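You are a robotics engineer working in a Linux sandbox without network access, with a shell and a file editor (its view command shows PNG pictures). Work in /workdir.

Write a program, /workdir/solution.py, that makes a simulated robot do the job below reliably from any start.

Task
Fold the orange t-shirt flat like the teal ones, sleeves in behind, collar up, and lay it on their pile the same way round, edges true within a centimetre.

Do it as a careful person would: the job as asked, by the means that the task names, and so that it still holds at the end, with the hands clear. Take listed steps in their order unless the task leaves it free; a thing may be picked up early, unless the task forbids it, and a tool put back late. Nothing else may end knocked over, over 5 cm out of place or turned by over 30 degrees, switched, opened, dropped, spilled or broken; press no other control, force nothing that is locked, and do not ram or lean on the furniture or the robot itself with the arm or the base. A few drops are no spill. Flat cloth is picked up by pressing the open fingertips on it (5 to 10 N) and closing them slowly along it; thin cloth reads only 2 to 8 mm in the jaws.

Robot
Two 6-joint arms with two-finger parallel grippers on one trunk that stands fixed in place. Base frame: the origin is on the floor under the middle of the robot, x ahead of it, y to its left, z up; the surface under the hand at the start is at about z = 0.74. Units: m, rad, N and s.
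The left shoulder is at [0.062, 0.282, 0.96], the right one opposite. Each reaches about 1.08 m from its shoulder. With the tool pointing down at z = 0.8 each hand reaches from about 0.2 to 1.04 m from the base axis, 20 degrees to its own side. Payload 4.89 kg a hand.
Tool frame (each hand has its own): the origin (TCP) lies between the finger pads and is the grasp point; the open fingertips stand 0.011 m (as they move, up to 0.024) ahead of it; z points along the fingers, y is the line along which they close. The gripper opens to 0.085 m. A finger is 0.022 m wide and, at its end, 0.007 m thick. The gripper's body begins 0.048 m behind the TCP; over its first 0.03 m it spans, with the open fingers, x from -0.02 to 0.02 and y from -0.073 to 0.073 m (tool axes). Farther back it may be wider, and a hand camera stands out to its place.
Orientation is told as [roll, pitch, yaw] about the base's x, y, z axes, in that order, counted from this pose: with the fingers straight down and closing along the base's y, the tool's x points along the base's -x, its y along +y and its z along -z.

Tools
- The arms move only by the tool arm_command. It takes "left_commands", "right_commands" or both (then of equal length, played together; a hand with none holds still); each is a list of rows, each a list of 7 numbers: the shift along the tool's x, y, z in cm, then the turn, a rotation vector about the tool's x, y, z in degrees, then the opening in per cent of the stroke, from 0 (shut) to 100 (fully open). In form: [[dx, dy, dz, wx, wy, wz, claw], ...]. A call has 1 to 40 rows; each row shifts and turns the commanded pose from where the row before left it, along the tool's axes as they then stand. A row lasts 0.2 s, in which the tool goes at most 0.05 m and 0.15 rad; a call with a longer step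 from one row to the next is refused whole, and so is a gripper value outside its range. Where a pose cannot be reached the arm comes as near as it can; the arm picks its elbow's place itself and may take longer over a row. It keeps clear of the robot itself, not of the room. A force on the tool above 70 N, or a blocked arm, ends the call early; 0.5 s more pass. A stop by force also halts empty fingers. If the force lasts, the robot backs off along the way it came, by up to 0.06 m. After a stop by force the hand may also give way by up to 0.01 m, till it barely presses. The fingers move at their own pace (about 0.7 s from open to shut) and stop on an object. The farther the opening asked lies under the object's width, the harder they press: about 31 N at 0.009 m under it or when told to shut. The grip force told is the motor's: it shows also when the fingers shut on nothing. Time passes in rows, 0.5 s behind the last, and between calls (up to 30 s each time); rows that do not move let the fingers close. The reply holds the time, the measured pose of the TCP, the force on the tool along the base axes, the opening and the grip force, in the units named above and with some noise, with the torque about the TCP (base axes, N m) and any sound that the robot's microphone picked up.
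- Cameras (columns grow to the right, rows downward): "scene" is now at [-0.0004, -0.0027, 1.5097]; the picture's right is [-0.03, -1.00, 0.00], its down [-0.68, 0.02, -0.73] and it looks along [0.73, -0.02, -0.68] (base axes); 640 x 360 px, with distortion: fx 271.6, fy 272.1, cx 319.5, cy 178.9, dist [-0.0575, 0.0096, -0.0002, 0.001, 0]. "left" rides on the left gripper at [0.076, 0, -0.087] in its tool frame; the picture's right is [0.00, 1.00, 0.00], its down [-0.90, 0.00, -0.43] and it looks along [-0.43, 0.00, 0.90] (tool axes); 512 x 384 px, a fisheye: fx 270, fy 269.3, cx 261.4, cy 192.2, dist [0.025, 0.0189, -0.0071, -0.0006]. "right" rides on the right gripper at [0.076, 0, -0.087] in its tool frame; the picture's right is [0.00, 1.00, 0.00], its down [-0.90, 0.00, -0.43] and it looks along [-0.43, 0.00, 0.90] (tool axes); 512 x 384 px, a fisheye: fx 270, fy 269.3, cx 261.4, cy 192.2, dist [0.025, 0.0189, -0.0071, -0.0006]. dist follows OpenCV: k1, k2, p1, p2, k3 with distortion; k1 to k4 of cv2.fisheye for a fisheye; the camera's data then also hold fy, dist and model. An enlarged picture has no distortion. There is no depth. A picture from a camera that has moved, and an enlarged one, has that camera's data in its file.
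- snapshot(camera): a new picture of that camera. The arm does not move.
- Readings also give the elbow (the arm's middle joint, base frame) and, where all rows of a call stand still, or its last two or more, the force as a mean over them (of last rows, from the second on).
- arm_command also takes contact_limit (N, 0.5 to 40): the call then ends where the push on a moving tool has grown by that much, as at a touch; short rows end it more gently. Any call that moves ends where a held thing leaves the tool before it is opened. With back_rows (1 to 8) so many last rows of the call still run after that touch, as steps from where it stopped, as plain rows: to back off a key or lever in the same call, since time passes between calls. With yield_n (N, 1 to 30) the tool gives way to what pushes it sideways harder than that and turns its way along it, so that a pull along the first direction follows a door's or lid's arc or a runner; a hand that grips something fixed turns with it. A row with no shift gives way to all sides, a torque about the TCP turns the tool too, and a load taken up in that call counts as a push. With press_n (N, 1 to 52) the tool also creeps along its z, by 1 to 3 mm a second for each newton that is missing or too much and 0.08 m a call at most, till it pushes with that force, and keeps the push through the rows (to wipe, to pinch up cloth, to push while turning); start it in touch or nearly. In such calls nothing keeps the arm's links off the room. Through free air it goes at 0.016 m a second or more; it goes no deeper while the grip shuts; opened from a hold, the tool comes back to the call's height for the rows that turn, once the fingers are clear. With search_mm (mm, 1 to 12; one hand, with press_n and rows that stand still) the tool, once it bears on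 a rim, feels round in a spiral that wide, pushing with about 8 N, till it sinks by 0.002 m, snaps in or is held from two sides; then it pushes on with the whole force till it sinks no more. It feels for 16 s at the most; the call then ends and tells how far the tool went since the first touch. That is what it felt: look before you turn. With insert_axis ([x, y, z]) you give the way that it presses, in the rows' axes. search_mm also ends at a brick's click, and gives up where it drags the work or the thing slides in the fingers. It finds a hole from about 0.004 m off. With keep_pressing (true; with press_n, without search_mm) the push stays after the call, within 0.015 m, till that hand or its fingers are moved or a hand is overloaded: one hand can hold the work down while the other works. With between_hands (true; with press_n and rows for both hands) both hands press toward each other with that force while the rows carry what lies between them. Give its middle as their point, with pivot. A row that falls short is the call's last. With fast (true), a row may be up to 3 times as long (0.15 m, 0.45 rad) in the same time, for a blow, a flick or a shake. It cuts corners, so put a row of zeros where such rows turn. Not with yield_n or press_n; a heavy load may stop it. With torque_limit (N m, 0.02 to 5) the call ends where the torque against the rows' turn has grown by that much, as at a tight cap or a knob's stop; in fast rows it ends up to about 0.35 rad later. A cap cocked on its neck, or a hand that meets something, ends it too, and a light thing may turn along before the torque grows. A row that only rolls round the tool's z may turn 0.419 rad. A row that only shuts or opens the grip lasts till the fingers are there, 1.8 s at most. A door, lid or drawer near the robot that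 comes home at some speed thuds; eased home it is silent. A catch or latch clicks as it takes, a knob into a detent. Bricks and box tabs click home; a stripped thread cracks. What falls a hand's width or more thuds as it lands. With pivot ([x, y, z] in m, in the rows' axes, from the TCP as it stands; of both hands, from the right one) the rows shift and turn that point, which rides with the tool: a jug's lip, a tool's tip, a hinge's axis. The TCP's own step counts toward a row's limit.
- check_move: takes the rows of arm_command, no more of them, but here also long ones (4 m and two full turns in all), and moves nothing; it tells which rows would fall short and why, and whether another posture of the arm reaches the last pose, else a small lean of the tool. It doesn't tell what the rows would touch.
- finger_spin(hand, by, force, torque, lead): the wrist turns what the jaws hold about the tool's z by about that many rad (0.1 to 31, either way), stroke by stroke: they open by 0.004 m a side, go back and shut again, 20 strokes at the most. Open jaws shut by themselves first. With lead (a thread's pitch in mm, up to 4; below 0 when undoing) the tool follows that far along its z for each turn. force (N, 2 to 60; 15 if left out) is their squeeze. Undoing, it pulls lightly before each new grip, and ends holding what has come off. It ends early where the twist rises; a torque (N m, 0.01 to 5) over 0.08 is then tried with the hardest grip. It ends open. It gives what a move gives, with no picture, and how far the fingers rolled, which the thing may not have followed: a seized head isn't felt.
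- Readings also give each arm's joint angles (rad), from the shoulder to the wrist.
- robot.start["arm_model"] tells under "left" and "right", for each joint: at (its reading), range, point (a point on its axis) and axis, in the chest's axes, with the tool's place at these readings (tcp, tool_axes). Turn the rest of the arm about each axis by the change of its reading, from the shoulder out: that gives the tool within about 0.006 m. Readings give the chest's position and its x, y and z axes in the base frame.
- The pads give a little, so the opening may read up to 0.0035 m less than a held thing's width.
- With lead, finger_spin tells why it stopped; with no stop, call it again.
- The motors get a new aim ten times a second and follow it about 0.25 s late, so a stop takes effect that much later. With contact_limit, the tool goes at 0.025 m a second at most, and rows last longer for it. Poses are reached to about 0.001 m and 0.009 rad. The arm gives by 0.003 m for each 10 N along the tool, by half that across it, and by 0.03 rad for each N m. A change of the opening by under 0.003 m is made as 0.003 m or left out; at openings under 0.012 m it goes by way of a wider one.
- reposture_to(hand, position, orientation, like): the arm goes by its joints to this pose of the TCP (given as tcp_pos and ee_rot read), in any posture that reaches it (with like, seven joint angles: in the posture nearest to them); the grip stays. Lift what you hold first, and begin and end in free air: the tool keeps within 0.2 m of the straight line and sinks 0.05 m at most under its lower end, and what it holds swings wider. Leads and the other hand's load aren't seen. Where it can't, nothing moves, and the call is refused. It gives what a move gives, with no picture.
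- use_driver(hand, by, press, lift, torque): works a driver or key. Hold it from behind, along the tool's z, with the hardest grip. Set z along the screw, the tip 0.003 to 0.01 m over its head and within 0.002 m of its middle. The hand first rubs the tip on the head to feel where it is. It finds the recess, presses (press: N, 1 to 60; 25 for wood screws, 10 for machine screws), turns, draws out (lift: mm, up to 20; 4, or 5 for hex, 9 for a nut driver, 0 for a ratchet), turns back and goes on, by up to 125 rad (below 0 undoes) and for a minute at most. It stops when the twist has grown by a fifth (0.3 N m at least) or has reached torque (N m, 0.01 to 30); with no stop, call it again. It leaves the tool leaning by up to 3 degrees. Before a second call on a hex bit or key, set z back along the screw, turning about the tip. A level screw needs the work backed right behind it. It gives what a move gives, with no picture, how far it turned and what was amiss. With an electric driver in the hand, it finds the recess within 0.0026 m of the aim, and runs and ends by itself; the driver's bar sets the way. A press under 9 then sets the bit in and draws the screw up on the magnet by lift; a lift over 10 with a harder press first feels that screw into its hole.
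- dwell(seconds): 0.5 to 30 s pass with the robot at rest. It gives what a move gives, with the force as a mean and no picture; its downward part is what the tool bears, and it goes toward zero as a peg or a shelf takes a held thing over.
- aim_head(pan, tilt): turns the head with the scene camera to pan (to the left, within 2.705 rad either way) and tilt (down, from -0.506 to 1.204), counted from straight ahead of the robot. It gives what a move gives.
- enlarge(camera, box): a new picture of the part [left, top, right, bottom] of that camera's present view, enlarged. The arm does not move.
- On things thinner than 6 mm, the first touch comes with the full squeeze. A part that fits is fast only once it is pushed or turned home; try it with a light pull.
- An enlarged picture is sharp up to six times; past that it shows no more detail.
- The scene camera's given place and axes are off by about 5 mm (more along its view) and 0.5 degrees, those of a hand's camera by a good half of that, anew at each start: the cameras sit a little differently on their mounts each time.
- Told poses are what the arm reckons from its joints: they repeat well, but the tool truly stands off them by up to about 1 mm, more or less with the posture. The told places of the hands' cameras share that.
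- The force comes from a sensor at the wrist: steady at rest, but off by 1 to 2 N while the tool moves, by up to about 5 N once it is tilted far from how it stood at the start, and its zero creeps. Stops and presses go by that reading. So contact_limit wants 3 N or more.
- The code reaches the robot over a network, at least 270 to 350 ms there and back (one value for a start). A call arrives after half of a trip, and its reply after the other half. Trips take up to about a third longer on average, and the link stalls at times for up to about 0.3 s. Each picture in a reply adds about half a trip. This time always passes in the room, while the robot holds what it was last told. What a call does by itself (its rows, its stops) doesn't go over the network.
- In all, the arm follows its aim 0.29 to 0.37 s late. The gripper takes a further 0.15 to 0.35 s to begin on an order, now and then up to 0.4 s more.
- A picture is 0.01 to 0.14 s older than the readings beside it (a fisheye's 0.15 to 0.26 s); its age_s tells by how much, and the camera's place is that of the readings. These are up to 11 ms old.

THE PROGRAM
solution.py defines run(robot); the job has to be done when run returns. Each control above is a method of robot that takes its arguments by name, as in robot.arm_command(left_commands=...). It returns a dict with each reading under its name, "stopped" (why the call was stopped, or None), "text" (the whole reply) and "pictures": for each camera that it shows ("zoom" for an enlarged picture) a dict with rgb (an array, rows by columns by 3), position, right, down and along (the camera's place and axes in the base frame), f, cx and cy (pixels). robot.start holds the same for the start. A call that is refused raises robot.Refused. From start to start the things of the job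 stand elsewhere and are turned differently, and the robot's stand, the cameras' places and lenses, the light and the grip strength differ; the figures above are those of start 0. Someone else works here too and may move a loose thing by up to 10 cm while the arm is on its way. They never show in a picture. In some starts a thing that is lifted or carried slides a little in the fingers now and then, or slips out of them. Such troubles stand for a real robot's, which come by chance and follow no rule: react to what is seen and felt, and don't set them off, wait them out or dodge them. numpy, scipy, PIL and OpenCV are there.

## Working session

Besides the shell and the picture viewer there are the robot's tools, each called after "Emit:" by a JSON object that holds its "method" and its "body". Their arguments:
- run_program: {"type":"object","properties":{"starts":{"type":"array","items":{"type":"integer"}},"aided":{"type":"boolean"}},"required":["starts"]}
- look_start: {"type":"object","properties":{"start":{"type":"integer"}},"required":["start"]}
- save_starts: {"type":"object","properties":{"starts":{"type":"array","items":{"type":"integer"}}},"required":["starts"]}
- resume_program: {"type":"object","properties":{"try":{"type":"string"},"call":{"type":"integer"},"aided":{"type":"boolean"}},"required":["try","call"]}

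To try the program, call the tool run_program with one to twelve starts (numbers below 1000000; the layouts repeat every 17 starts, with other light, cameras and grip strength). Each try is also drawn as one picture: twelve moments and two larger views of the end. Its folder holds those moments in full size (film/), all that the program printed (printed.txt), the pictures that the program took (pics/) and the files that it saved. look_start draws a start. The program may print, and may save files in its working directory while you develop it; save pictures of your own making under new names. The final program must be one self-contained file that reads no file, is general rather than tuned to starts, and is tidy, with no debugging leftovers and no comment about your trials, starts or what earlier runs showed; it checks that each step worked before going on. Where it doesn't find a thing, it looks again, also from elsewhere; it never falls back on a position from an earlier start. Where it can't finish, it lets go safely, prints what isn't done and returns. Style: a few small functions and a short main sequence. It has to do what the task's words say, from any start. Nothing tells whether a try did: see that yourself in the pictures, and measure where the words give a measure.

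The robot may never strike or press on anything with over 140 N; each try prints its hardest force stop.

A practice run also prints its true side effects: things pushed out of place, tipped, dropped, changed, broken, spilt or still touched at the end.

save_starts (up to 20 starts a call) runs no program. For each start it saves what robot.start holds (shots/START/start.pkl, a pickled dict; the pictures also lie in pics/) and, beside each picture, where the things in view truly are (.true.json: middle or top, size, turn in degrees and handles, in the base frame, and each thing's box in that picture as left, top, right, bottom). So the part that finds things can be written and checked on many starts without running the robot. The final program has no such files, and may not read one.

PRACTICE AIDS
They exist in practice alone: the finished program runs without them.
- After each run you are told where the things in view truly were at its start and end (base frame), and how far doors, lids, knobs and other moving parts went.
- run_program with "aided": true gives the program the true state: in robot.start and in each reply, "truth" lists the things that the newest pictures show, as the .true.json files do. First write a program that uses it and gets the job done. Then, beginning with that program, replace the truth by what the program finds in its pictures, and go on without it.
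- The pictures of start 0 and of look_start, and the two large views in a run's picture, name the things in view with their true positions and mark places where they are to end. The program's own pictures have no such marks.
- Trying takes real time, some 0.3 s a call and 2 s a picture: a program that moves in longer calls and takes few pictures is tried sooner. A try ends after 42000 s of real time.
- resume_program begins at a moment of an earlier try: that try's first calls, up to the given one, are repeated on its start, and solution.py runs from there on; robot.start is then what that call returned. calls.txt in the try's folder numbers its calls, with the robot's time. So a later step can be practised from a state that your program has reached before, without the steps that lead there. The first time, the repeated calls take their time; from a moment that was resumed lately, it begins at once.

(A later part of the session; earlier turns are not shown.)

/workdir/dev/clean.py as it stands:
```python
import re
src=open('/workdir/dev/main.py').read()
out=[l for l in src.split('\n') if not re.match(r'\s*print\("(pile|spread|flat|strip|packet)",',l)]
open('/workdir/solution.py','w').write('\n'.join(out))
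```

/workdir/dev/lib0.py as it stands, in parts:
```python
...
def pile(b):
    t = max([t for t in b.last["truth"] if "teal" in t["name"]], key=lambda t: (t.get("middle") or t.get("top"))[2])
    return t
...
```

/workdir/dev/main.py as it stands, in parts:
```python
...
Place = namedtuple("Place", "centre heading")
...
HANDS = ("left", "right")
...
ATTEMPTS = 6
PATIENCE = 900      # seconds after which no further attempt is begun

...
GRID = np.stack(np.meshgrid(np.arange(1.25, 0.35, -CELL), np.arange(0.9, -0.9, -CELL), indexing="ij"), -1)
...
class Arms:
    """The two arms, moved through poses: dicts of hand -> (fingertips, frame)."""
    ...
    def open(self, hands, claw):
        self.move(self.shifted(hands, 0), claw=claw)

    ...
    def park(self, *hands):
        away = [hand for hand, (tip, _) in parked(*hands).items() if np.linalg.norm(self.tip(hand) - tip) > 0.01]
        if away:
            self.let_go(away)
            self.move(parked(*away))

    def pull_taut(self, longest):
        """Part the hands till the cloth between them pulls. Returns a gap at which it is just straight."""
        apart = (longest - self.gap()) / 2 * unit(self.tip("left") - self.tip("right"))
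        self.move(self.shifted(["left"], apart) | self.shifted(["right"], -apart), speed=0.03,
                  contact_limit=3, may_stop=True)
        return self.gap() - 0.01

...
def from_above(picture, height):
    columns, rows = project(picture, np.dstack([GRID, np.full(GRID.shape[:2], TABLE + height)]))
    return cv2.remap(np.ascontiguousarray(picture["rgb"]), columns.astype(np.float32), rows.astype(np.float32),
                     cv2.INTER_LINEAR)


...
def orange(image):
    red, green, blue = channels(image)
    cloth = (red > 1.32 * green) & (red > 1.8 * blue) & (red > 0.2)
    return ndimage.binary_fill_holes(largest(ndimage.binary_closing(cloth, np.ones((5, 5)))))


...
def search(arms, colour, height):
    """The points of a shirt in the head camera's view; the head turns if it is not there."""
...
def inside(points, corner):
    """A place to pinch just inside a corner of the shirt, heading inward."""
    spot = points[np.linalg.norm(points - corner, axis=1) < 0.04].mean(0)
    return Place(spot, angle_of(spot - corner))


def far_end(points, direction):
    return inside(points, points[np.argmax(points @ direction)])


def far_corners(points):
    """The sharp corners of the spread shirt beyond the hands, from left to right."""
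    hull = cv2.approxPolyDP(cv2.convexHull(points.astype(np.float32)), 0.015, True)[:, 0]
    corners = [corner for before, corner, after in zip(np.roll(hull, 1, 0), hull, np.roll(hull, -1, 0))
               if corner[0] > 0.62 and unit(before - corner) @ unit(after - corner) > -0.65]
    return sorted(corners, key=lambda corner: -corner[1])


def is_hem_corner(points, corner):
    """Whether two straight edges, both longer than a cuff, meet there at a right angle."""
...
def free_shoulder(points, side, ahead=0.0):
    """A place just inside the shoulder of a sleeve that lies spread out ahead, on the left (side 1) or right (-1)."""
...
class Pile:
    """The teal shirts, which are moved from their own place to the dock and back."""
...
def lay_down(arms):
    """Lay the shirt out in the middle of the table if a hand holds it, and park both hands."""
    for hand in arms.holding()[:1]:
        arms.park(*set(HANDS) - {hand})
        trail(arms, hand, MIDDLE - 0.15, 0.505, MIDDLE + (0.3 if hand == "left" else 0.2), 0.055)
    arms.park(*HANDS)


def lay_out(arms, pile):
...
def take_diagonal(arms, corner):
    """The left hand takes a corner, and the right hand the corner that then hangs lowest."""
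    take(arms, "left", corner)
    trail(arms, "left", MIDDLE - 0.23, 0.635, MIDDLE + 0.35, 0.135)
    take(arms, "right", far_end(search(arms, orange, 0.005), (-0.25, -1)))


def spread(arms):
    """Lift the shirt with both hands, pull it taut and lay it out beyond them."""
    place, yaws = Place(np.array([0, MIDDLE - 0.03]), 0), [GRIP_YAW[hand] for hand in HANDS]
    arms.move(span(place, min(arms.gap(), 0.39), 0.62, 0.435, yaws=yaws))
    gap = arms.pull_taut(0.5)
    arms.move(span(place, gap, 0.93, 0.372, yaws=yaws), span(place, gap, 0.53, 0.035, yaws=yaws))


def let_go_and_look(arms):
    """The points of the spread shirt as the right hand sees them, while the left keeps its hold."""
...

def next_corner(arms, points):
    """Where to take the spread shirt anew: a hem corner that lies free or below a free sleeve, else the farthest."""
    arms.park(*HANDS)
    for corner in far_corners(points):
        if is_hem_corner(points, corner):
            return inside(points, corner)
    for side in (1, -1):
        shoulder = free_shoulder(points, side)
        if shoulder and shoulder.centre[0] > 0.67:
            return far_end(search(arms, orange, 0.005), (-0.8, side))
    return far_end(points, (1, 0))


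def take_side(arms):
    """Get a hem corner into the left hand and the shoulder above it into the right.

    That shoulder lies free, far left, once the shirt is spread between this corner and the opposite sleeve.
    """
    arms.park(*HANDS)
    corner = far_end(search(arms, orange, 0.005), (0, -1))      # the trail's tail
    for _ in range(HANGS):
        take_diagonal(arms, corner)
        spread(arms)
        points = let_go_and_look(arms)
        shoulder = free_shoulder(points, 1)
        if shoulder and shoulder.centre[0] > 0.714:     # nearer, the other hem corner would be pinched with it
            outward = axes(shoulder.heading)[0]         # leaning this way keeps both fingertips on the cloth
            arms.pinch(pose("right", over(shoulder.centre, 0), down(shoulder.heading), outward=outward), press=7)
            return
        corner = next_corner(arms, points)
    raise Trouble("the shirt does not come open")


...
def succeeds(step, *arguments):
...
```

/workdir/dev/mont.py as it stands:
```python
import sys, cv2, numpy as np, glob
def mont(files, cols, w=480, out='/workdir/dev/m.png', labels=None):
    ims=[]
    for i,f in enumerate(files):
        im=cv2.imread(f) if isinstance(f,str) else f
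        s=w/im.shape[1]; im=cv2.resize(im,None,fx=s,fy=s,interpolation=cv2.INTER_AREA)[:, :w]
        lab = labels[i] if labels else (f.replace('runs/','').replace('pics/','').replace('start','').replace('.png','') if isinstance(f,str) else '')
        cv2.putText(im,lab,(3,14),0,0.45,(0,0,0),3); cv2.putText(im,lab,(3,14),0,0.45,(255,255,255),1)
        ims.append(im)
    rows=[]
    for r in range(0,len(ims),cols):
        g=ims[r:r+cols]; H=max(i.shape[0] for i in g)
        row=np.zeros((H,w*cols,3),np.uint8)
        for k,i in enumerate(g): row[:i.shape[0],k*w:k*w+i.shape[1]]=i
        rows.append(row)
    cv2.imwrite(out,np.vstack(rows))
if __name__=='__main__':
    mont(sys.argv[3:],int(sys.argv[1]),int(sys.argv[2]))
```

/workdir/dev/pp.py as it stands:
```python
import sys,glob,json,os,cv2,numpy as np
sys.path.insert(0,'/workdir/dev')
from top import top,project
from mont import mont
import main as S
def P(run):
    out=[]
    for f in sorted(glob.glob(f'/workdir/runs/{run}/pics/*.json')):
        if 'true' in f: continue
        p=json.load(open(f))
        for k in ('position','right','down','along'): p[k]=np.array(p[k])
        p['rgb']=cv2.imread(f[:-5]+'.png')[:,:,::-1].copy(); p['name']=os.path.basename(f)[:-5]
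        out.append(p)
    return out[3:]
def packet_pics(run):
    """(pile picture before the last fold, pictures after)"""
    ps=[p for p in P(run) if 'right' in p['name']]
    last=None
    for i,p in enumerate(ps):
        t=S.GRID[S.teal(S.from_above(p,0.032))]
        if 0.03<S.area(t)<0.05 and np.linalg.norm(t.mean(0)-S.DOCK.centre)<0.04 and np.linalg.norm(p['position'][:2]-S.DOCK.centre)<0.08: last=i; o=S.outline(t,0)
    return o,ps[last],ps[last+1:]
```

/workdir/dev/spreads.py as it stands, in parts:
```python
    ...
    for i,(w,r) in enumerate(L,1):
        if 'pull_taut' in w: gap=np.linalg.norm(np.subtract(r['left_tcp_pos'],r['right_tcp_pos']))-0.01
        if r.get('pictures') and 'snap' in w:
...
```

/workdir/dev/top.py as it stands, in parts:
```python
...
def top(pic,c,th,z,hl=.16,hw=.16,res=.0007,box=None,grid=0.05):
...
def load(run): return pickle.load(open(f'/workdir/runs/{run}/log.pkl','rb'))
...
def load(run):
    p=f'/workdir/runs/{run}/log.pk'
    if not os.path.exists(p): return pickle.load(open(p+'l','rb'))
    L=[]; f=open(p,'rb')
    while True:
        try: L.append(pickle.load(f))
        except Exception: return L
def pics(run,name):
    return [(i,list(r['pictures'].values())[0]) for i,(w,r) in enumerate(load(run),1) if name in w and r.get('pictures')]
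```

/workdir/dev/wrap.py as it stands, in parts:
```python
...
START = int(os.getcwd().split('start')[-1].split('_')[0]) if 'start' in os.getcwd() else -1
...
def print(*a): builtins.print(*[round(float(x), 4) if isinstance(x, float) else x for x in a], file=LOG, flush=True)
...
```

View /workdir/dev/m.png

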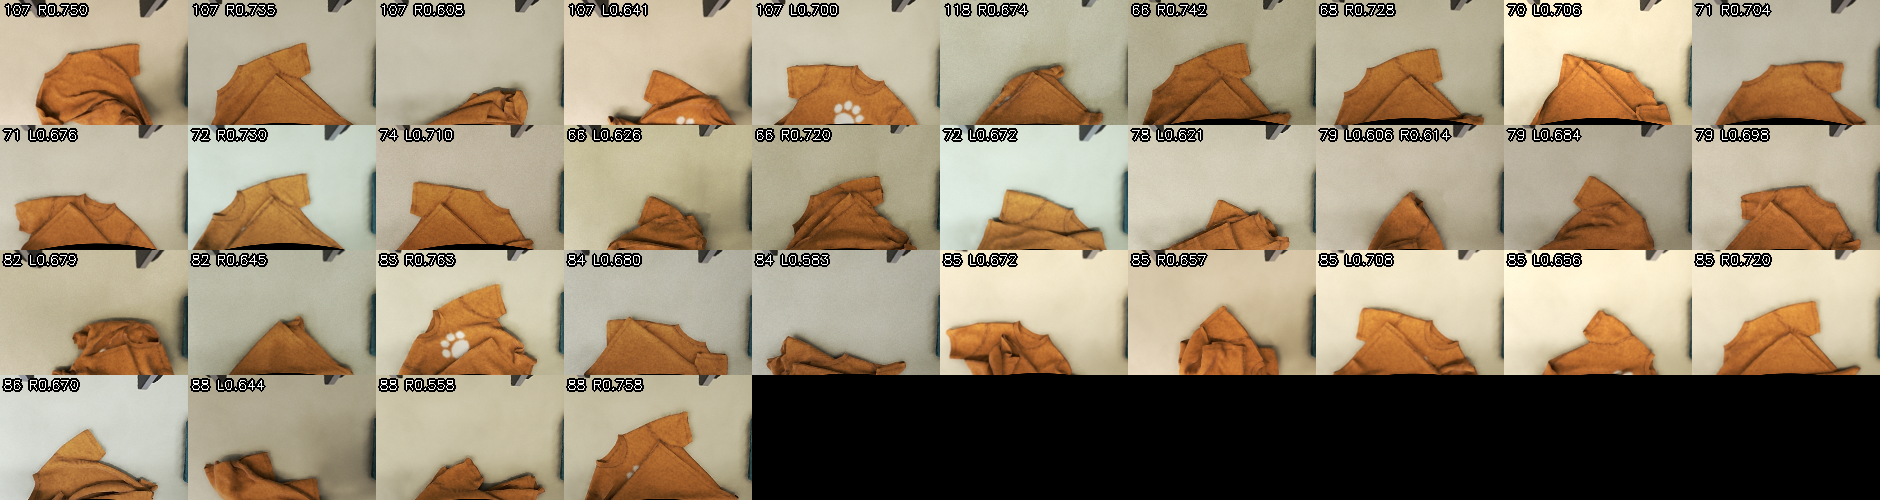

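```bash
cd /workdir/dev; python3 - <<'E'
p='main.py'; s=open(p).read()
a=s.index('def next_corner('); b=s.index('def take_side(')
s=s[:a]+'''def right_end(arms):
    arms.park(*HANDS)
    return far_end(search(arms, orange, 0.005), (0, -1))


def next_corner(arms, points):
    """Where to take the spread shirt anew: by a hem corner if one can be told, or else by its far end."""
    arms.park(*HANDS)
    for corner in far_corners(points):
        if is_hem_corner(points, corner):
            return inside(points, corner)
    shoulder = free_shoulder(points, -1)    # if that lies far right, the right hand held a hem corner
    return right_end(arms) if shoulder and shoulder.centre[0] > 0.69 else far_end(points, (1, 0))


'''+s[b:]
s=s.replace('''    arms.park(*HANDS)
    corner = far_end(search(arms, orange, 0.005), (0, -1))      # the trail's tail
''','''    corner = right_end(arms)
''')
open(p,'w').write(s)
E
cat > exp.py <<'E'


def run(robot):
    arms = Arms(robot); pile = Pile(arms)
    succeeds(lay_out, arms, pile)
    pile.place = Place(np.array([0.9, -0.5]), 0)
    way = {102: (0, 1), 103: (-1, 0.3), 104: (1, 0), 107: (0, -1), 109: (0, 1), 112: (-1, 0.3), 113: (1, 0), 115: (1, 0.5),
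           118: (0, -1), 74: (-1, 0.3), 76: (1, 0.5), 80: (-1, 0)}.get(START, (0, -1))
    corner = far_end(search(arms, orange, 0.005), way)
    while True:
        try:
            take_diagonal(arms, corner)
            spread(arms)
            points = let_go_and_look(arms)
            s, m = free_shoulder(points, 1), free_shoulder(points, -1)
            print("LOOK", arms.state["t"], "left", s and s.centre, "right", m and m.centre, "hem", [c for c in far_corners(points) if is_hem_corner(points, c)])
            if arms.state["t"] > 235: break
            corner = next_corner(arms, points)
        except Trouble as e:
            print("TROUBLE", e)
            if arms.state["t"] > 235: break
            succeeds(lay_out, arms, pile)
            corner = right_end(arms)
E
cat > var.py <<'E'
def variant(): pass
_wrapped = run
def run(robot):
    _wrapped(robot)
    raise RuntimeError("end of the practice experiment; this file is not a solution")
E
cd ..; python3 dev/clean.py; SD=1 WAY=1 BAD=2 python3 dev/dry.py | sort | uniq -c; cat dev/main.py dev/exp.py dev/wrap.py dev/var.py > solution.py; SD=1 WAY=1 BAD=2 python3 dev/dry.py 2>&1 | tail -2; grep -v '^\[' /tmp/log.txt | cut -c1-150
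```

```text
      1 Not done: the orange shirt does not lie neatly folded on the pile.
      5 fold_and_stack: the shirt's edges are not true to the pile's
    raise RuntimeError("end of the practice experiment; this file is not a solution")
RuntimeError: end of the practice experiment; this file is not a solution
LOOK 66.4 left None right [0.764 0.123] hem []
LOOK 110.4 left None right [0.764 0.123] hem []
LOOK 154.1 left [0.764 0.179] right None hem []
LOOK 197.8 left [0.764 0.179] right None hem []
LOOK 241.8 left [0.764 0.179] right None hem []
```

Emit:
{"method": "run_program", "body": {"starts": [102,103,104,107,109,112,113,115,118,74,76,80], "aided": true}}

```text
start 102: the program crashed; ended at 264 s after 82 calls; force stops 0; side effects: paw tee is still touched; picture: runs/029_start102/film.png
truly, at the start (base frame, m): orange t-shirt middle [0.793, -0.017, 0.766], its own corners (two of the hem, then the upper outer ends) [[0.812, -0.019, 0.741], [0.767, 0.03, 0.741], [0.738, 0.061, 0.745], [0.873, -0.075, 0.741]], the middle of its top edge [0.769, 0.096, 0.741], 24% lying open; folded teal t-shirt middle [0.834, -0.398, 0.771], turned -72.0 degrees; folded teal t-shirt middle [0.832, -0.391, 0.75], turned -75.0 degrees
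truly, at the end (base frame, m): orange t-shirt middle [0.58, 0.126, 0.749], its own corners (two of the hem, then the upper outer ends) [[0.719, 0.212, 0.764], [0.476, 0.382, 0.795], [0.688, 0.212, 0.741], [0.583, -0.107, 0.748]], the middle of its top edge [0.645, -0.024, 0.746], 53% lying open
/workdir/runs/029_start102
Traceback (most recent call last):
  File "solution.py", line 802, in run
    raise RuntimeError("end of the practice experiment; this file is not a solution")
RuntimeError: end of the practice experiment; this file is not a solution

start 103: the program crashed; ended at 261 s after 82 calls; force stops 0; side effects: paw tee is still touched; picture: runs/029_start103/film.png
truly, at the start (base frame, m): orange t-shirt middle [0.775, 0.002, 0.766], its own corners (two of the hem, then the upper outer ends) [[0.789, -0.011, 0.741], [0.778, 0.055, 0.741], [0.771, 0.097, 0.745], [0.809, -0.091, 0.741]], the middle of its top edge [0.817, 0.109, 0.741], 24% lying open
truly, at the end (base frame, m): orange t-shirt middle [0.583, 0.104, 0.749], its own corners (two of the hem, then the upper outer ends) [[0.491, 0.313, 0.799], [0.721, 0.25, 0.742], [0.683, -0.094, 0.753], [0.718, 0.126, 0.748]], the middle of its top edge [0.555, -0.082, 0.761], 56% lying open
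/workdir/runs/029_start103
Traceback (most recent call last):
  File "solution.py", line 802, in run
    raise RuntimeError("end of the practice experiment; this file is not a solution")
RuntimeError: end of the practice experiment; this file is not a solution

start 104: the program crashed; ended at 278 s after 83 calls; force stops 0; side effects: paw tee is still touched; picture: runs/029_start104/film.png
truly, at the start (base frame, m): orange t-shirt middle [0.781, -0.048, 0.766], its own corners (two of the hem, then the upper outer ends) [[0.795, -0.061, 0.741], [0.786, 0.005, 0.741], [0.781, 0.047, 0.745], [0.813, -0.142, 0.741]], the middle of its top edge [0.826, 0.058, 0.741], 24% lying open; folded teal t-shirt middle [0.794, -0.349, 0.771], turned -116.0 degrees; folded teal t-shirt middle [0.793, -0.34, 0.75], turned -119.0 degrees
truly, at the end (base frame, m): orange t-shirt middle [0.588, 0.158, 0.747], its own corners (two of the hem, then the upper outer ends) [[0.677, 0.191, 0.75], [0.477, 0.344, 0.797], [0.773, 0.3, 0.743], [0.504, -0.107, 0.742]], the middle of its top edge [0.72, 0.045, 0.743], 66% lying open
/workdir/runs/029_start104
Traceback (most recent call last):
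  File "solution.py", line 802, in run
    raise RuntimeError("end of the practice experiment; this file is not a solution")
RuntimeError: end of the practice experiment; this file is not a solution

start 107: the program crashed; ended at 260 s after 82 calls; force stops 0; side effects: paw tee is still touched; picture: runs/029_start107/film.png
truly, at the start (base frame, m): orange t-shirt middle [0.839, -0.106, 0.766], its own corners (two of the hem, then the upper outer ends) [[0.856, -0.114, 0.741], [0.826, -0.054, 0.741], [0.807, -0.016, 0.745], [0.9, -0.184, 0.741]], the middle of its top edge [0.846, 0.009, 0.741], 24% lying open
truly, at the end (base frame, m): orange t-shirt middle [0.582, 0.111, 0.751], its own corners (two of the hem, then the upper outer ends) [[0.707, 0.13, 0.741], [0.563, -0.094, 0.742], [0.759, -0.024, 0.743], [0.471, 0.362, 0.802]], the middle of its top edge [0.675, 0.225, 0.742], 58% lying open
/workdir/runs/029_start107
Traceback (most recent call last):
  File "solution.py", line 802, in run
    raise RuntimeError("end of the practice experiment; this file is not a solution")
RuntimeError: end of the practice experiment; this file is not a solution

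start 109: the program crashed; ended at 267 s after 82 calls; force stops 0; side effects: paw tee is still touched; picture: runs/029_start109/film.png
truly, at the start (base frame, m): orange t-shirt middle [0.835, -0.104, 0.766], its own corners (two of the hem, then the upper outer ends) [[0.852, -0.113, 0.741], [0.825, -0.052, 0.741], [0.807, -0.013, 0.745], [0.893, -0.185, 0.741]], the middle of its top edge [0.848, 0.01, 0.741], 24% lying open; folded teal t-shirt middle [0.83, -0.57, 0.771], turned -83.0 degrees; folded teal t-shirt middle [0.831, -0.562, 0.75], turned -86.0 degrees
truly, at the end (base frame, m): orange t-shirt middle [0.581, 0.126, 0.749], its own corners (two of the hem, then the upper outer ends) [[0.707, 0.2, 0.765], [0.475, 0.381, 0.812], [0.739, 0.225, 0.741], [0.577, -0.115, 0.747]], the middle of its top edge [0.662, -0.016, 0.742], 54% lying open
/workdir/runs/029_start109
Traceback (most recent call last):
  File "solution.py", line 802, in run
    raise RuntimeError("end of the practice experiment; this file is not a solution")
RuntimeError: end of the practice experiment; this file is not a solution

start 112: the program crashed; ended at 251 s after 82 calls; force stops 0; side effects: paw tee is still touched; picture: runs/029_start112/film.png
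truly, at the start (base frame, m): orange t-shirt middle [0.765, -0.087, 0.766], its own corners (two of the hem, then the upper outer ends) [[0.78, -0.098, 0.741], [0.765, -0.033, 0.741], [0.755, 0.008, 0.745], [0.806, -0.176, 0.741]], the middle of its top edge [0.799, 0.024, 0.741], 24% lying open; folded teal t-shirt middle [0.72, -0.494, 0.771], turned -87.0 degrees; folded teal t-shirt middle [0.72, -0.489, 0.75], turned -89.0 degrees
truly, at the end (base frame, m): orange t-shirt middle [0.596, 0.146, 0.748], its own corners (two of the hem, then the upper outer ends) [[0.684, 0.192, 0.742], [0.475, 0.376, 0.818], [0.795, 0.27, 0.745], [0.515, -0.116, 0.742]], the middle of its top edge [0.716, 0.022, 0.742], 67% lying open
/workdir/runs/029_start112
Traceback (most recent call last):
  File "solution.py", line 802, in run
    raise RuntimeError("end of the practice experiment; this file is not a solution")
RuntimeError: end of the practice experiment; this file is not a solution

start 113: the program crashed; ended at 253 s after 82 calls; force stops 0; side effects: paw tee is still touched; picture: runs/029_start113/film.png
truly, at the start (base frame, m): orange t-shirt middle [0.848, -0.148, 0.766], its own corners (two of the hem, then the upper outer ends) [[0.863, -0.16, 0.741], [0.85, -0.094, 0.741], [0.842, -0.053, 0.745], [0.885, -0.24, 0.741]], the middle of its top edge [0.887, -0.04, 0.741], 24% lying open; folded teal t-shirt middle [0.83, -0.51, 0.771], turned -93.0 degrees; folded teal t-shirt middle [0.828, -0.51, 0.75], turned -95.0 degrees
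truly, at the end (base frame, m): orange t-shirt middle [0.598, 0.151, 0.75], its own corners (two of the hem, then the upper outer ends) [[0.57, 0.184, 0.741], [0.486, 0.346, 0.801], [0.778, 0.293, 0.744], [0.517, -0.113, 0.741]], the middle of its top edge [0.731, 0.041, 0.744], 64% lying open
/workdir/runs/029_start113
Traceback (most recent call last):
  File "solution.py", line 802, in run
    raise RuntimeError("end of the practice experiment; this file is not a solution")
RuntimeError: end of the practice experiment; this file is not a solution

start 115: the program crashed; ended at 269 s after 82 calls; force stops 0; side effects: paw tee is still touched; picture: runs/029_start115/film.png
truly, at the start (base frame, m): orange t-shirt middle [0.84, -0.124, 0.766], its own corners (two of the hem, then the upper outer ends) [[0.859, -0.128, 0.741], [0.817, -0.076, 0.741], [0.791, -0.043, 0.745], [0.916, -0.188, 0.741]], the middle of its top edge [0.824, -0.01, 0.741], 24% lying open; folded teal t-shirt middle [0.899, -0.509, 0.771], turned -89.0 degrees; folded teal t-shirt middle [0.897, -0.506, 0.75], turned -92.0 degrees
truly, at the end (base frame, m): orange t-shirt middle [0.579, 0.117, 0.749], its own corners (two of the hem, then the upper outer ends) [[0.469, 0.381, 0.805], [0.734, 0.265, 0.753], [0.707, -0.085, 0.749], [0.658, 0.151, 0.741]], the middle of its top edge [0.526, -0.066, 0.742], 59% lying open
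/workdir/runs/029_start115
Traceback (most recent call last):
  File "solution.py", line 802, in run
    raise RuntimeError("end of the practice experiment; this file is not a solution")
RuntimeError: end of the practice experiment; this file is not a solution

start 118: the program crashed; ended at 262 s after 82 calls; force stops 0; side effects: paw tee is still touched; picture: runs/029_start118/film.png
truly, at the start (base frame, m): orange t-shirt middle [0.77, -0.011, 0.766], its own corners (two of the hem, then the upper outer ends) [[0.788, -0.012, 0.741], [0.739, 0.033, 0.741], [0.708, 0.062, 0.745], [0.854, -0.062, 0.741]], the middle of its top edge [0.736, 0.1, 0.741], 24% lying open; folded teal t-shirt middle [0.802, -0.43, 0.771], turned -119.0 degrees; folded teal t-shirt middle [0.801, -0.421, 0.75], turned -122.0 degrees
truly, at the end (base frame, m): orange t-shirt middle [0.592, 0.143, 0.75], its own corners (two of the hem, then the upper outer ends) [[0.794, 0.311, 0.744], [0.796, -0.001, 0.742], [0.56, -0.091, 0.746], [0.472, 0.375, 0.803]], the middle of its top edge [0.572, 0.146, 0.746], 73% lying open
/workdir/runs/029_start118
Traceback (most recent call last):
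  File "solution.py", line 802, in run
    raise RuntimeError("end of the practice experiment; this file is not a solution")
RuntimeError: end of the practice experiment; this file is not a solution

start 74: the program crashed; ended at 255 s after 82 calls; force stops 0; side effects: paw tee is still touched; picture: runs/029_start74/film.png
truly, at the start (base frame, m): orange t-shirt middle [0.774, -0.025, 0.766], its own corners (two of the hem, then the upper outer ends) [[0.792, -0.031, 0.741], [0.755, 0.025, 0.741], [0.731, 0.06, 0.745], [0.844, -0.095, 0.741]], the middle of its top edge [0.768, 0.09, 0.741], 24% lying open; folded teal t-shirt middle [0.958, -0.382, 0.771], turned -99.0 degrees
truly, at the end (base frame, m): orange t-shirt middle [0.577, 0.094, 0.749], its own corners (two of the hem, then the upper outer ends) [[0.754, 0.237, 0.753], [0.488, 0.334, 0.807], [0.649, 0.113, 0.741], [0.705, -0.093, 0.747]], the middle of its top edge [0.487, -0.078, 0.744], 64% lying open
/workdir/runs/029_start74
Traceback (most recent call last):
  File "solution.py", line 802, in run
    raise RuntimeError("end of the practice experiment; this file is not a solution")
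RuntimeError: end of the practice experiment; this file is not a solution

start 76: the program crashed; ended at 254 s after 82 calls; force stops 0; side effects: paw tee is still touched; picture: runs/029_start76/film.png
truly, at the start (base frame, m): orange t-shirt middle [0.823, -0.104, 0.766], its own corners (two of the hem, then the upper outer ends) [[0.838, -0.115, 0.741], [0.822, -0.05, 0.741], [0.812, -0.009, 0.745], [0.865, -0.194, 0.741]], the middle of its top edge [0.857, 0.006, 0.741], 24% lying open; folded teal t-shirt middle [0.809, -0.388, 0.771], turned -100.0 degrees; folded teal t-shirt middle [0.807, -0.39, 0.75], turned -102.0 degrees
truly, at the end (base frame, m): orange t-shirt middle [0.566, 0.112, 0.754], its own corners (two of the hem, then the upper outer ends) [[0.688, -0.076, 0.742], [0.74, 0.192, 0.742], [0.483, 0.303, 0.793], [0.541, -0.053, 0.744]], the middle of its top edge [0.577, 0.168, 0.744], 55% lying open
/workdir/runs/029_start76
Traceback (most recent call last):
  File "solution.py", line 802, in run
    raise RuntimeError("end of the practice experiment; this file is not a solution")
RuntimeError: end of the practice experiment; this file is not a solution

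start 80: the program crashed; ended at 246 s after 82 calls; force stops 0; side effects: paw tee is still touched; picture: runs/029_start80/film.png
truly, at the start (base frame, m): orange t-shirt middle [0.85, -0.079, 0.766], its own corners (two of the hem, then the upper outer ends) [[0.865, -0.09, 0.741], [0.849, -0.025, 0.741], [0.839, 0.016, 0.745], [0.892, -0.168, 0.741]], the middle of its top edge [0.883, 0.031, 0.741], 24% lying open
truly, at the end (base frame, m): orange t-shirt middle [0.582, 0.128, 0.749], its own corners (two of the hem, then the upper outer ends) [[0.709, 0.198, 0.776], [0.475, 0.381, 0.805], [0.698, 0.223, 0.741], [0.57, -0.12, 0.743]], the middle of its top edge [0.662, -0.012, 0.742], 55% lying open
/workdir/runs/029_start80
Traceback (most recent call last):
  File "solution.py", line 802, in run
    raise RuntimeError("end of the practice experiment; this file is not a solution")
RuntimeError: end of the practice experiment; this file is not a solution
```

```bash
cd /workdir; python3 dev/clean.py; cd dev; cat > b8.py <<'E'
from pp import *
from top import load,pics
ims=[];labs=[]
for s in (102,103,104,107,109,112,113,115,118,74,76,80):
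    run=f'029_start{s}'; L=load(run)
    gaps=[np.linalg.norm(np.subtract(r['left_tcp_pos'],r['right_tcp_pos']))-0.01 for w,r in L if 'pull_taut' in w]
    out=[]
    for k,(i,p) in enumerate(pics(run,'let_go_and_look')):
        pts=S.GRID[S.orange(S.from_above(p,0.005))]; a=S.free_shoulder(pts,1); m=S.free_shoulder(pts,-1); h=[c for c in S.far_corners(pts) if S.is_hem_corner(pts,c)]
        lab=('OK' if a and a.centre[0]>0.714 else 'hem' if h else 'mir' if m and m.centre[0]>0.69 else 'far')+(f' L{a.centre[0]:.3f}' if a else '')
        im=top(p,(0.7,0.13),0,0.747,.18,.3,.0026,grid=0)
        for c in h: cv2.circle(im,(int((.43-c[1])/.0026),int((.88-c[0])/.0026)),4,(255,0,0),2)
        ims.append(im); labs.append(f"{s} {lab} g{gaps[k]:.2f}"); out.append(lab)
    print(s,out)
mont(ims,8,232,labels=labs)
E
python3 b8.py; grep -h TROUBLE ../runs/029*/log.txt
```

```text
102 ['hem', 'OK L0.762', 'hem', 'far']
103 ['hem', 'OK L0.756', 'hem', 'far']
104 ['mir', 'OK L0.726', 'hem', 'OK L0.742']
107 ['OK L0.732', 'hem', 'OK L0.734', 'mir']
109 ['hem', 'OK L0.734', 'hem', 'far L0.712']
112 ['hem', 'hem', 'far', 'OK L0.770']
113 ['far', 'far', 'hem', 'OK L0.760']
115 ['far', 'OK L0.758', 'hem', 'hem']
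118 ['OK L0.742', 'hem', 'OK L0.744', 'hem']
74 ['far', 'far', 'hem', 'hem']
76 ['far', 'hem', 'far', 'hem']
80 ['far', 'OK L0.742', 'hem', 'far']
```

View /workdir/dev/m.png

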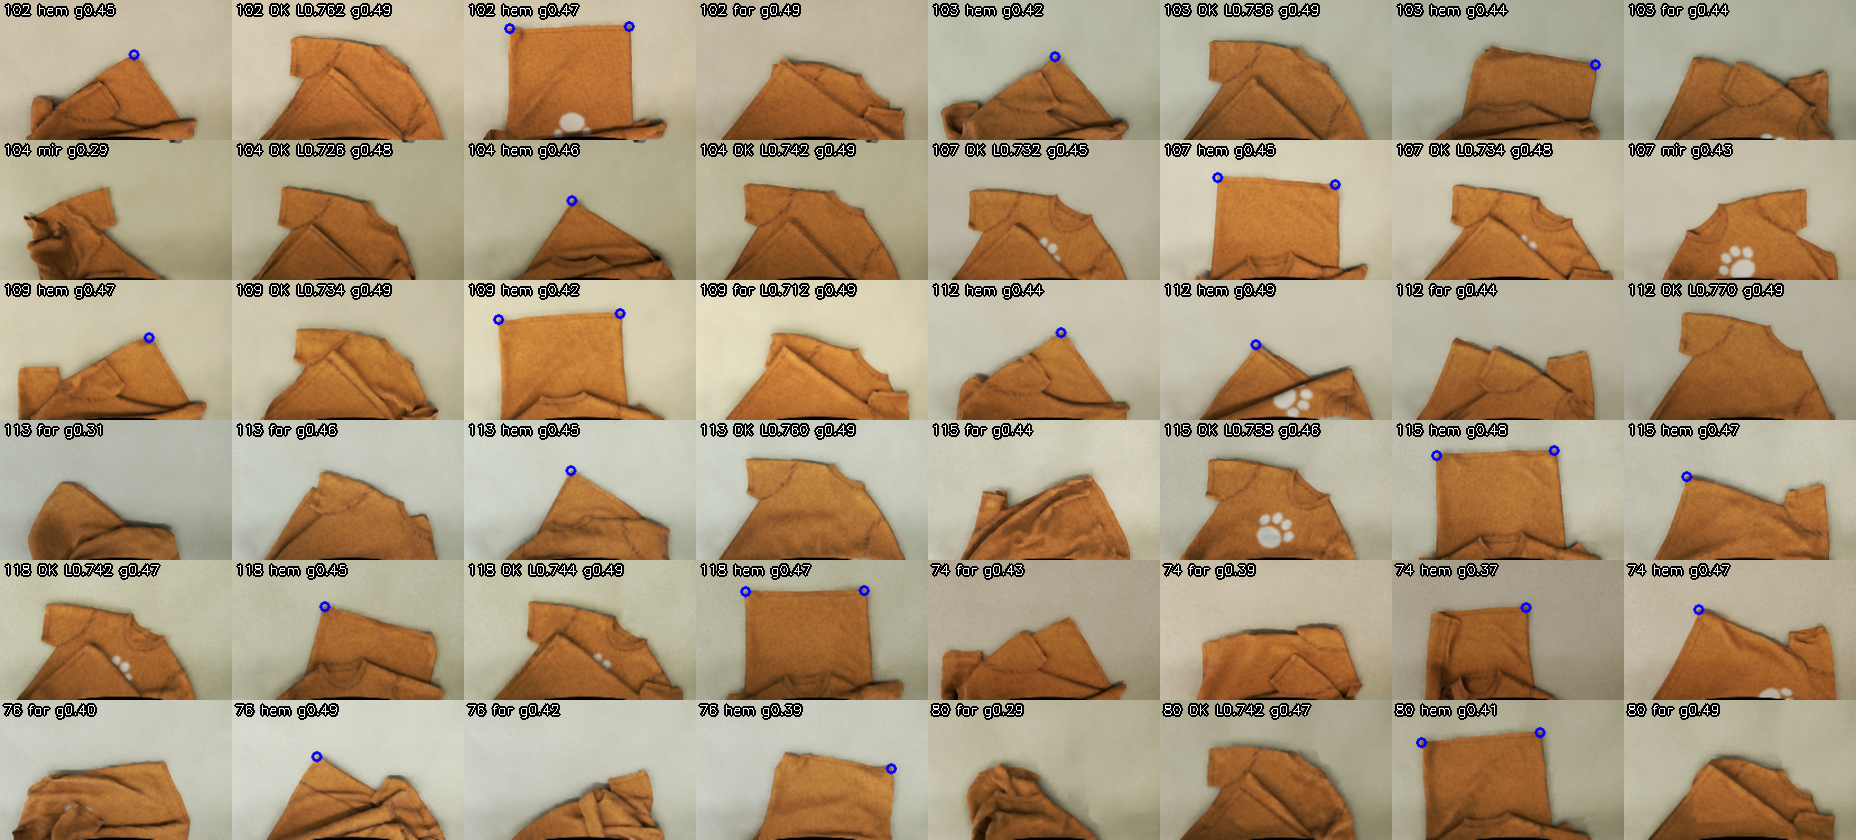

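```bash
cd /workdir/dev; cat > b9.py <<'E'
from pp import *
from top import load,pics
G=[[],[]];Bd=[[],[]]
for s in (102,103,104,107,109,112,113,115,118,74,76,80):
    run=f'029_start{s}'; L=load(run)
    looks=pics(run,'let_go_and_look'); tails=pics(run,'take_diagonal')
    for k,((i,p),(j,q)) in enumerate(zip(looks,tails)):
        pts=S.GRID[S.orange(S.from_above(p,0.005))]; a=S.free_shoulder(pts,1); ok=a and a.centre[0]>0.714
        t=[t for t in L[j-1][1]['truth'] if 'orange' in t['name']]
        lt=np.array([r for w,r in L[:j] if 'left_tcp_pos' in r][-1]['left_tcp_pos'])
        if not t: continue
        c=np.array(t[0]['own_corners']); d=np.linalg.norm(c-lt,axis=1)
        if d[:2].min()>0.07: continue
        tp=S.GRID[S.orange(S.from_above(q,0.005))]; e=S.far_end(tp,(-0.25,-1))
        im=top(q,(0.62,0.27),0,0.747,.13,.15,.0013,grid=0); px=lambda z:(int((.42-z[1])/.0013),int((.75-z[0])/.0013))
        cv2.circle(im,px(e.centre),5,(0,200,0),2)
        o=3-np.argmin(d[:2]) if False else None
        for n in (2,3): cv2.circle(im,px(c[n]),3,(255,0,0),-1)
        cv2.circle(im,px(t[0]['neck']),3,(255,0,255),-1)
        T=G if ok else Bd; T[0].append(im); T[1].append(f"{s}.{k+1} {'OK' if ok else 'bad'} d{d[:2].min():.3f}")
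mont(G[0]+Bd[0],8,232,labels=G[1]+Bd[1]); print(len(G[0]),len(Bd[0]))
E
python3 b9.py
```

```text
13 11
```

View /workdir/dev/m.png

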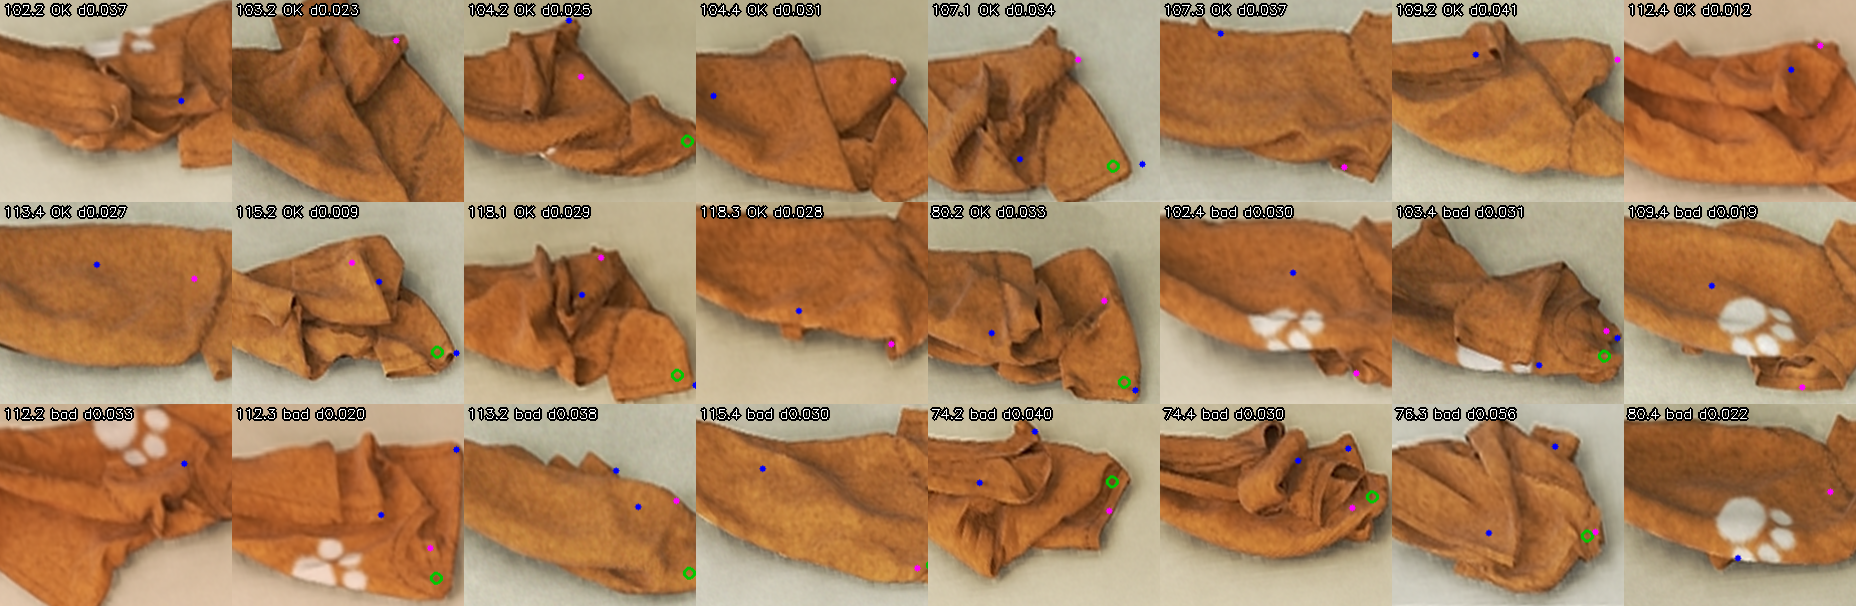

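```bash
cd /workdir; sed -i 's/^PATIENCE = 900 /PATIENCE = 540 /' dev/main.py; python3 dev/clean.py; cp solution.py dev/sol030.py; diff dev/sol028.py solution.py; awk 'length>120{print FILENAME": "FNR": "length}' solution.py; SD=1 WAY=1 BAD=5 python3 dev/dry.py | sort | uniq -c; python3 - <<'E'
import ast,re
src=open('/workdir/solution.py').read(); t=ast.parse(src)
names=[n.name for n in ast.walk(t) if isinstance(n,(ast.FunctionDef,ast.ClassDef))]+[x.id for n in t.body if isinstance(n,ast.Assign) for x in n.targets]
print('unused:',[n for n in names if len(re.findall(r'\b'+n+r'\b',src))<2])
E
```

```text
27c27
< MOVES = 8           # from corner to corner, in each attempt
---
> HANGS = 4           # corners by which the shirt is hung, at most, in each attempt
29c29
< PATIENCE = 900      # seconds after which no further attempt is begun
---
> PATIENCE = 540      # seconds after which no further attempt is begun
348,349c348,349
< def far_corner(points, side):
<     """Of the sharp corners beyond the hands, the one farthest left (side 1) or right (-1)."""
---
> def far_corners(points):
>     """The sharp corners of the spread shirt beyond the hands, from left to right."""
351,353c351,364
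<     corners = np.array([corner for before, corner, after in zip(np.roll(hull, 1, 0), hull, np.roll(hull, -1, 0))
<                         if corner[0] > 0.62 and unit(before - corner) @ unit(after - corner) > -0.65])
<     return inside(points, corners[np.argmax(side * corners[:, 1])]) if len(corners) else far_end(points, (1, 0))
---
>     corners = [corner for before, corner, after in zip(np.roll(hull, 1, 0), hull, np.roll(hull, -1, 0))
>                if corner[0] > 0.62 and unit(before - corner) @ unit(after - corner) > -0.65]
>     return sorted(corners, key=lambda corner: -corner[1])
> 
> 
> def is_hem_corner(points, corner):
>     """Whether two straight edges, both longer than a cuff, meet there at a right angle."""
>     along, across = local(points, Place(corner, inside(points, corner).heading))
>     radii, bearings = np.hypot(along, across), np.arctan2(across, along)
>     arcs = [bearings[np.abs(radii - radius) < 0.003] for radius in (0.06, 0.08, 0.1, 0.12, 0.14)]
>     if not all(map(len, arcs)):
>         return False
>     ends = np.array([(arc.min(), arc.max()) for arc in arcs])
>     return np.ptp(ends, axis=0).max() < 0.13 and abs(np.diff(ends).mean() - QUARTER) < 0.25
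491,494c502,504
< def take_diagonal(arms):
<     """The left hand takes the trail's tail, and the right hand the corner that then hangs lowest."""
<     arms.park(*HANDS)
<     take(arms, "left", far_end(search(arms, orange, 0.005), (0, -1)))
---
> def take_diagonal(arms, corner):
>     """The left hand takes a corner, and the right hand the corner that then hangs lowest."""
>     take(arms, "left", corner)
500c510
<     """Lift the shirt with both hands, pull it taut and lay it out beyond them. Returns the gap between the hands."""
---
>     """Lift the shirt with both hands, pull it taut and lay it out beyond them."""
505d514
<     return gap
508,513c517,522
< def let_go_and_look(arms, hand):
<     """The points of the spread shirt as one hand sees them, while the other keeps its hold."""
<     arms.let_go([hand])
<     arms.claw[hand] = 100
<     arms.move(view(hand, (0.69, MIDDLE), 0.38) | arms.shifted(arms.holding(), [-0.05, 0, 0.02]))
<     points = GRID[orange(from_above(arms.photo(hand), 0.005))]
---
> def let_go_and_look(arms):
>     """The points of the spread shirt as the right hand sees them, while the left keeps its hold."""
>     arms.let_go(["right"])
>     arms.claw["right"] = 100
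>     arms.move(view("right", (0.69, MIDDLE), 0.38) | arms.shifted(["left"], [-0.05, 0, 0.02]))
>     points = GRID[orange(from_above(arms.photo("right"), 0.005))]
517a527,541
> def right_end(arms):
>     arms.park(*HANDS)
>     return far_end(search(arms, orange, 0.005), (0, -1))
> 
> 
> def next_corner(arms, points):
>     """Where to take the spread shirt anew: by a hem corner if one can be told, or else by its far end."""
>     arms.park(*HANDS)
>     for corner in far_corners(points):
>         if is_hem_corner(points, corner):
>             return inside(points, corner)
>     shoulder = free_shoulder(points, -1)    # if that lies far right, the right hand held a hem corner
>     return right_end(arms) if shoulder and shoulder.centre[0] > 0.69 else far_end(points, (1, 0))
> 
> 
519c543
<     """Go hand over hand round the corners till the left hand holds a hem corner and the right the shoulder above it.
---
>     """Get a hem corner into the left hand and the shoulder above it into the right.
522d545
<     The right hand looks for it. If that leads nowhere, or the sleeve lies far right, the left hand changes its hold.
524,529c547,552
<     right_moves = 0
<     for _ in range(MOVES):
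<         diagonal = spread(arms) > 0.425
<         hand = "right" if right_moves < (2 if diagonal else 1) else "left"
<         points = let_go_and_look(arms, hand)
<         shoulder = hand == "right" and diagonal and free_shoulder(points, 1)
---
>     corner = right_end(arms)
>     for _ in range(HANGS):
>         take_diagonal(arms, corner)
>         spread(arms)
>         points = let_go_and_look(arms)
>         shoulder = free_shoulder(points, 1)
532c555
<             arms.pinch(pose(hand, over(shoulder.centre, 0), down(shoulder.heading), outward=outward), press=7)
---
>             arms.pinch(pose("right", over(shoulder.centre, 0), down(shoulder.heading), outward=outward), press=7)
534,535c557
<         right_moves = 0 if hand == "left" else right_moves + (2 if free_shoulder(points, -1) else 1)
<         take(arms, hand, far_corner(points, SIDE[hand]))
---
>         corner = next_corner(arms, points)
694d715
<     take_diagonal(arms)
      1 Not done: the orange shirt does not lie neatly folded on the pile.
      1 fold_and_stack: the shirt does not come open
      2 fold_and_stack: the shirt's edges are not true to the pile's
unused: ['run']
```

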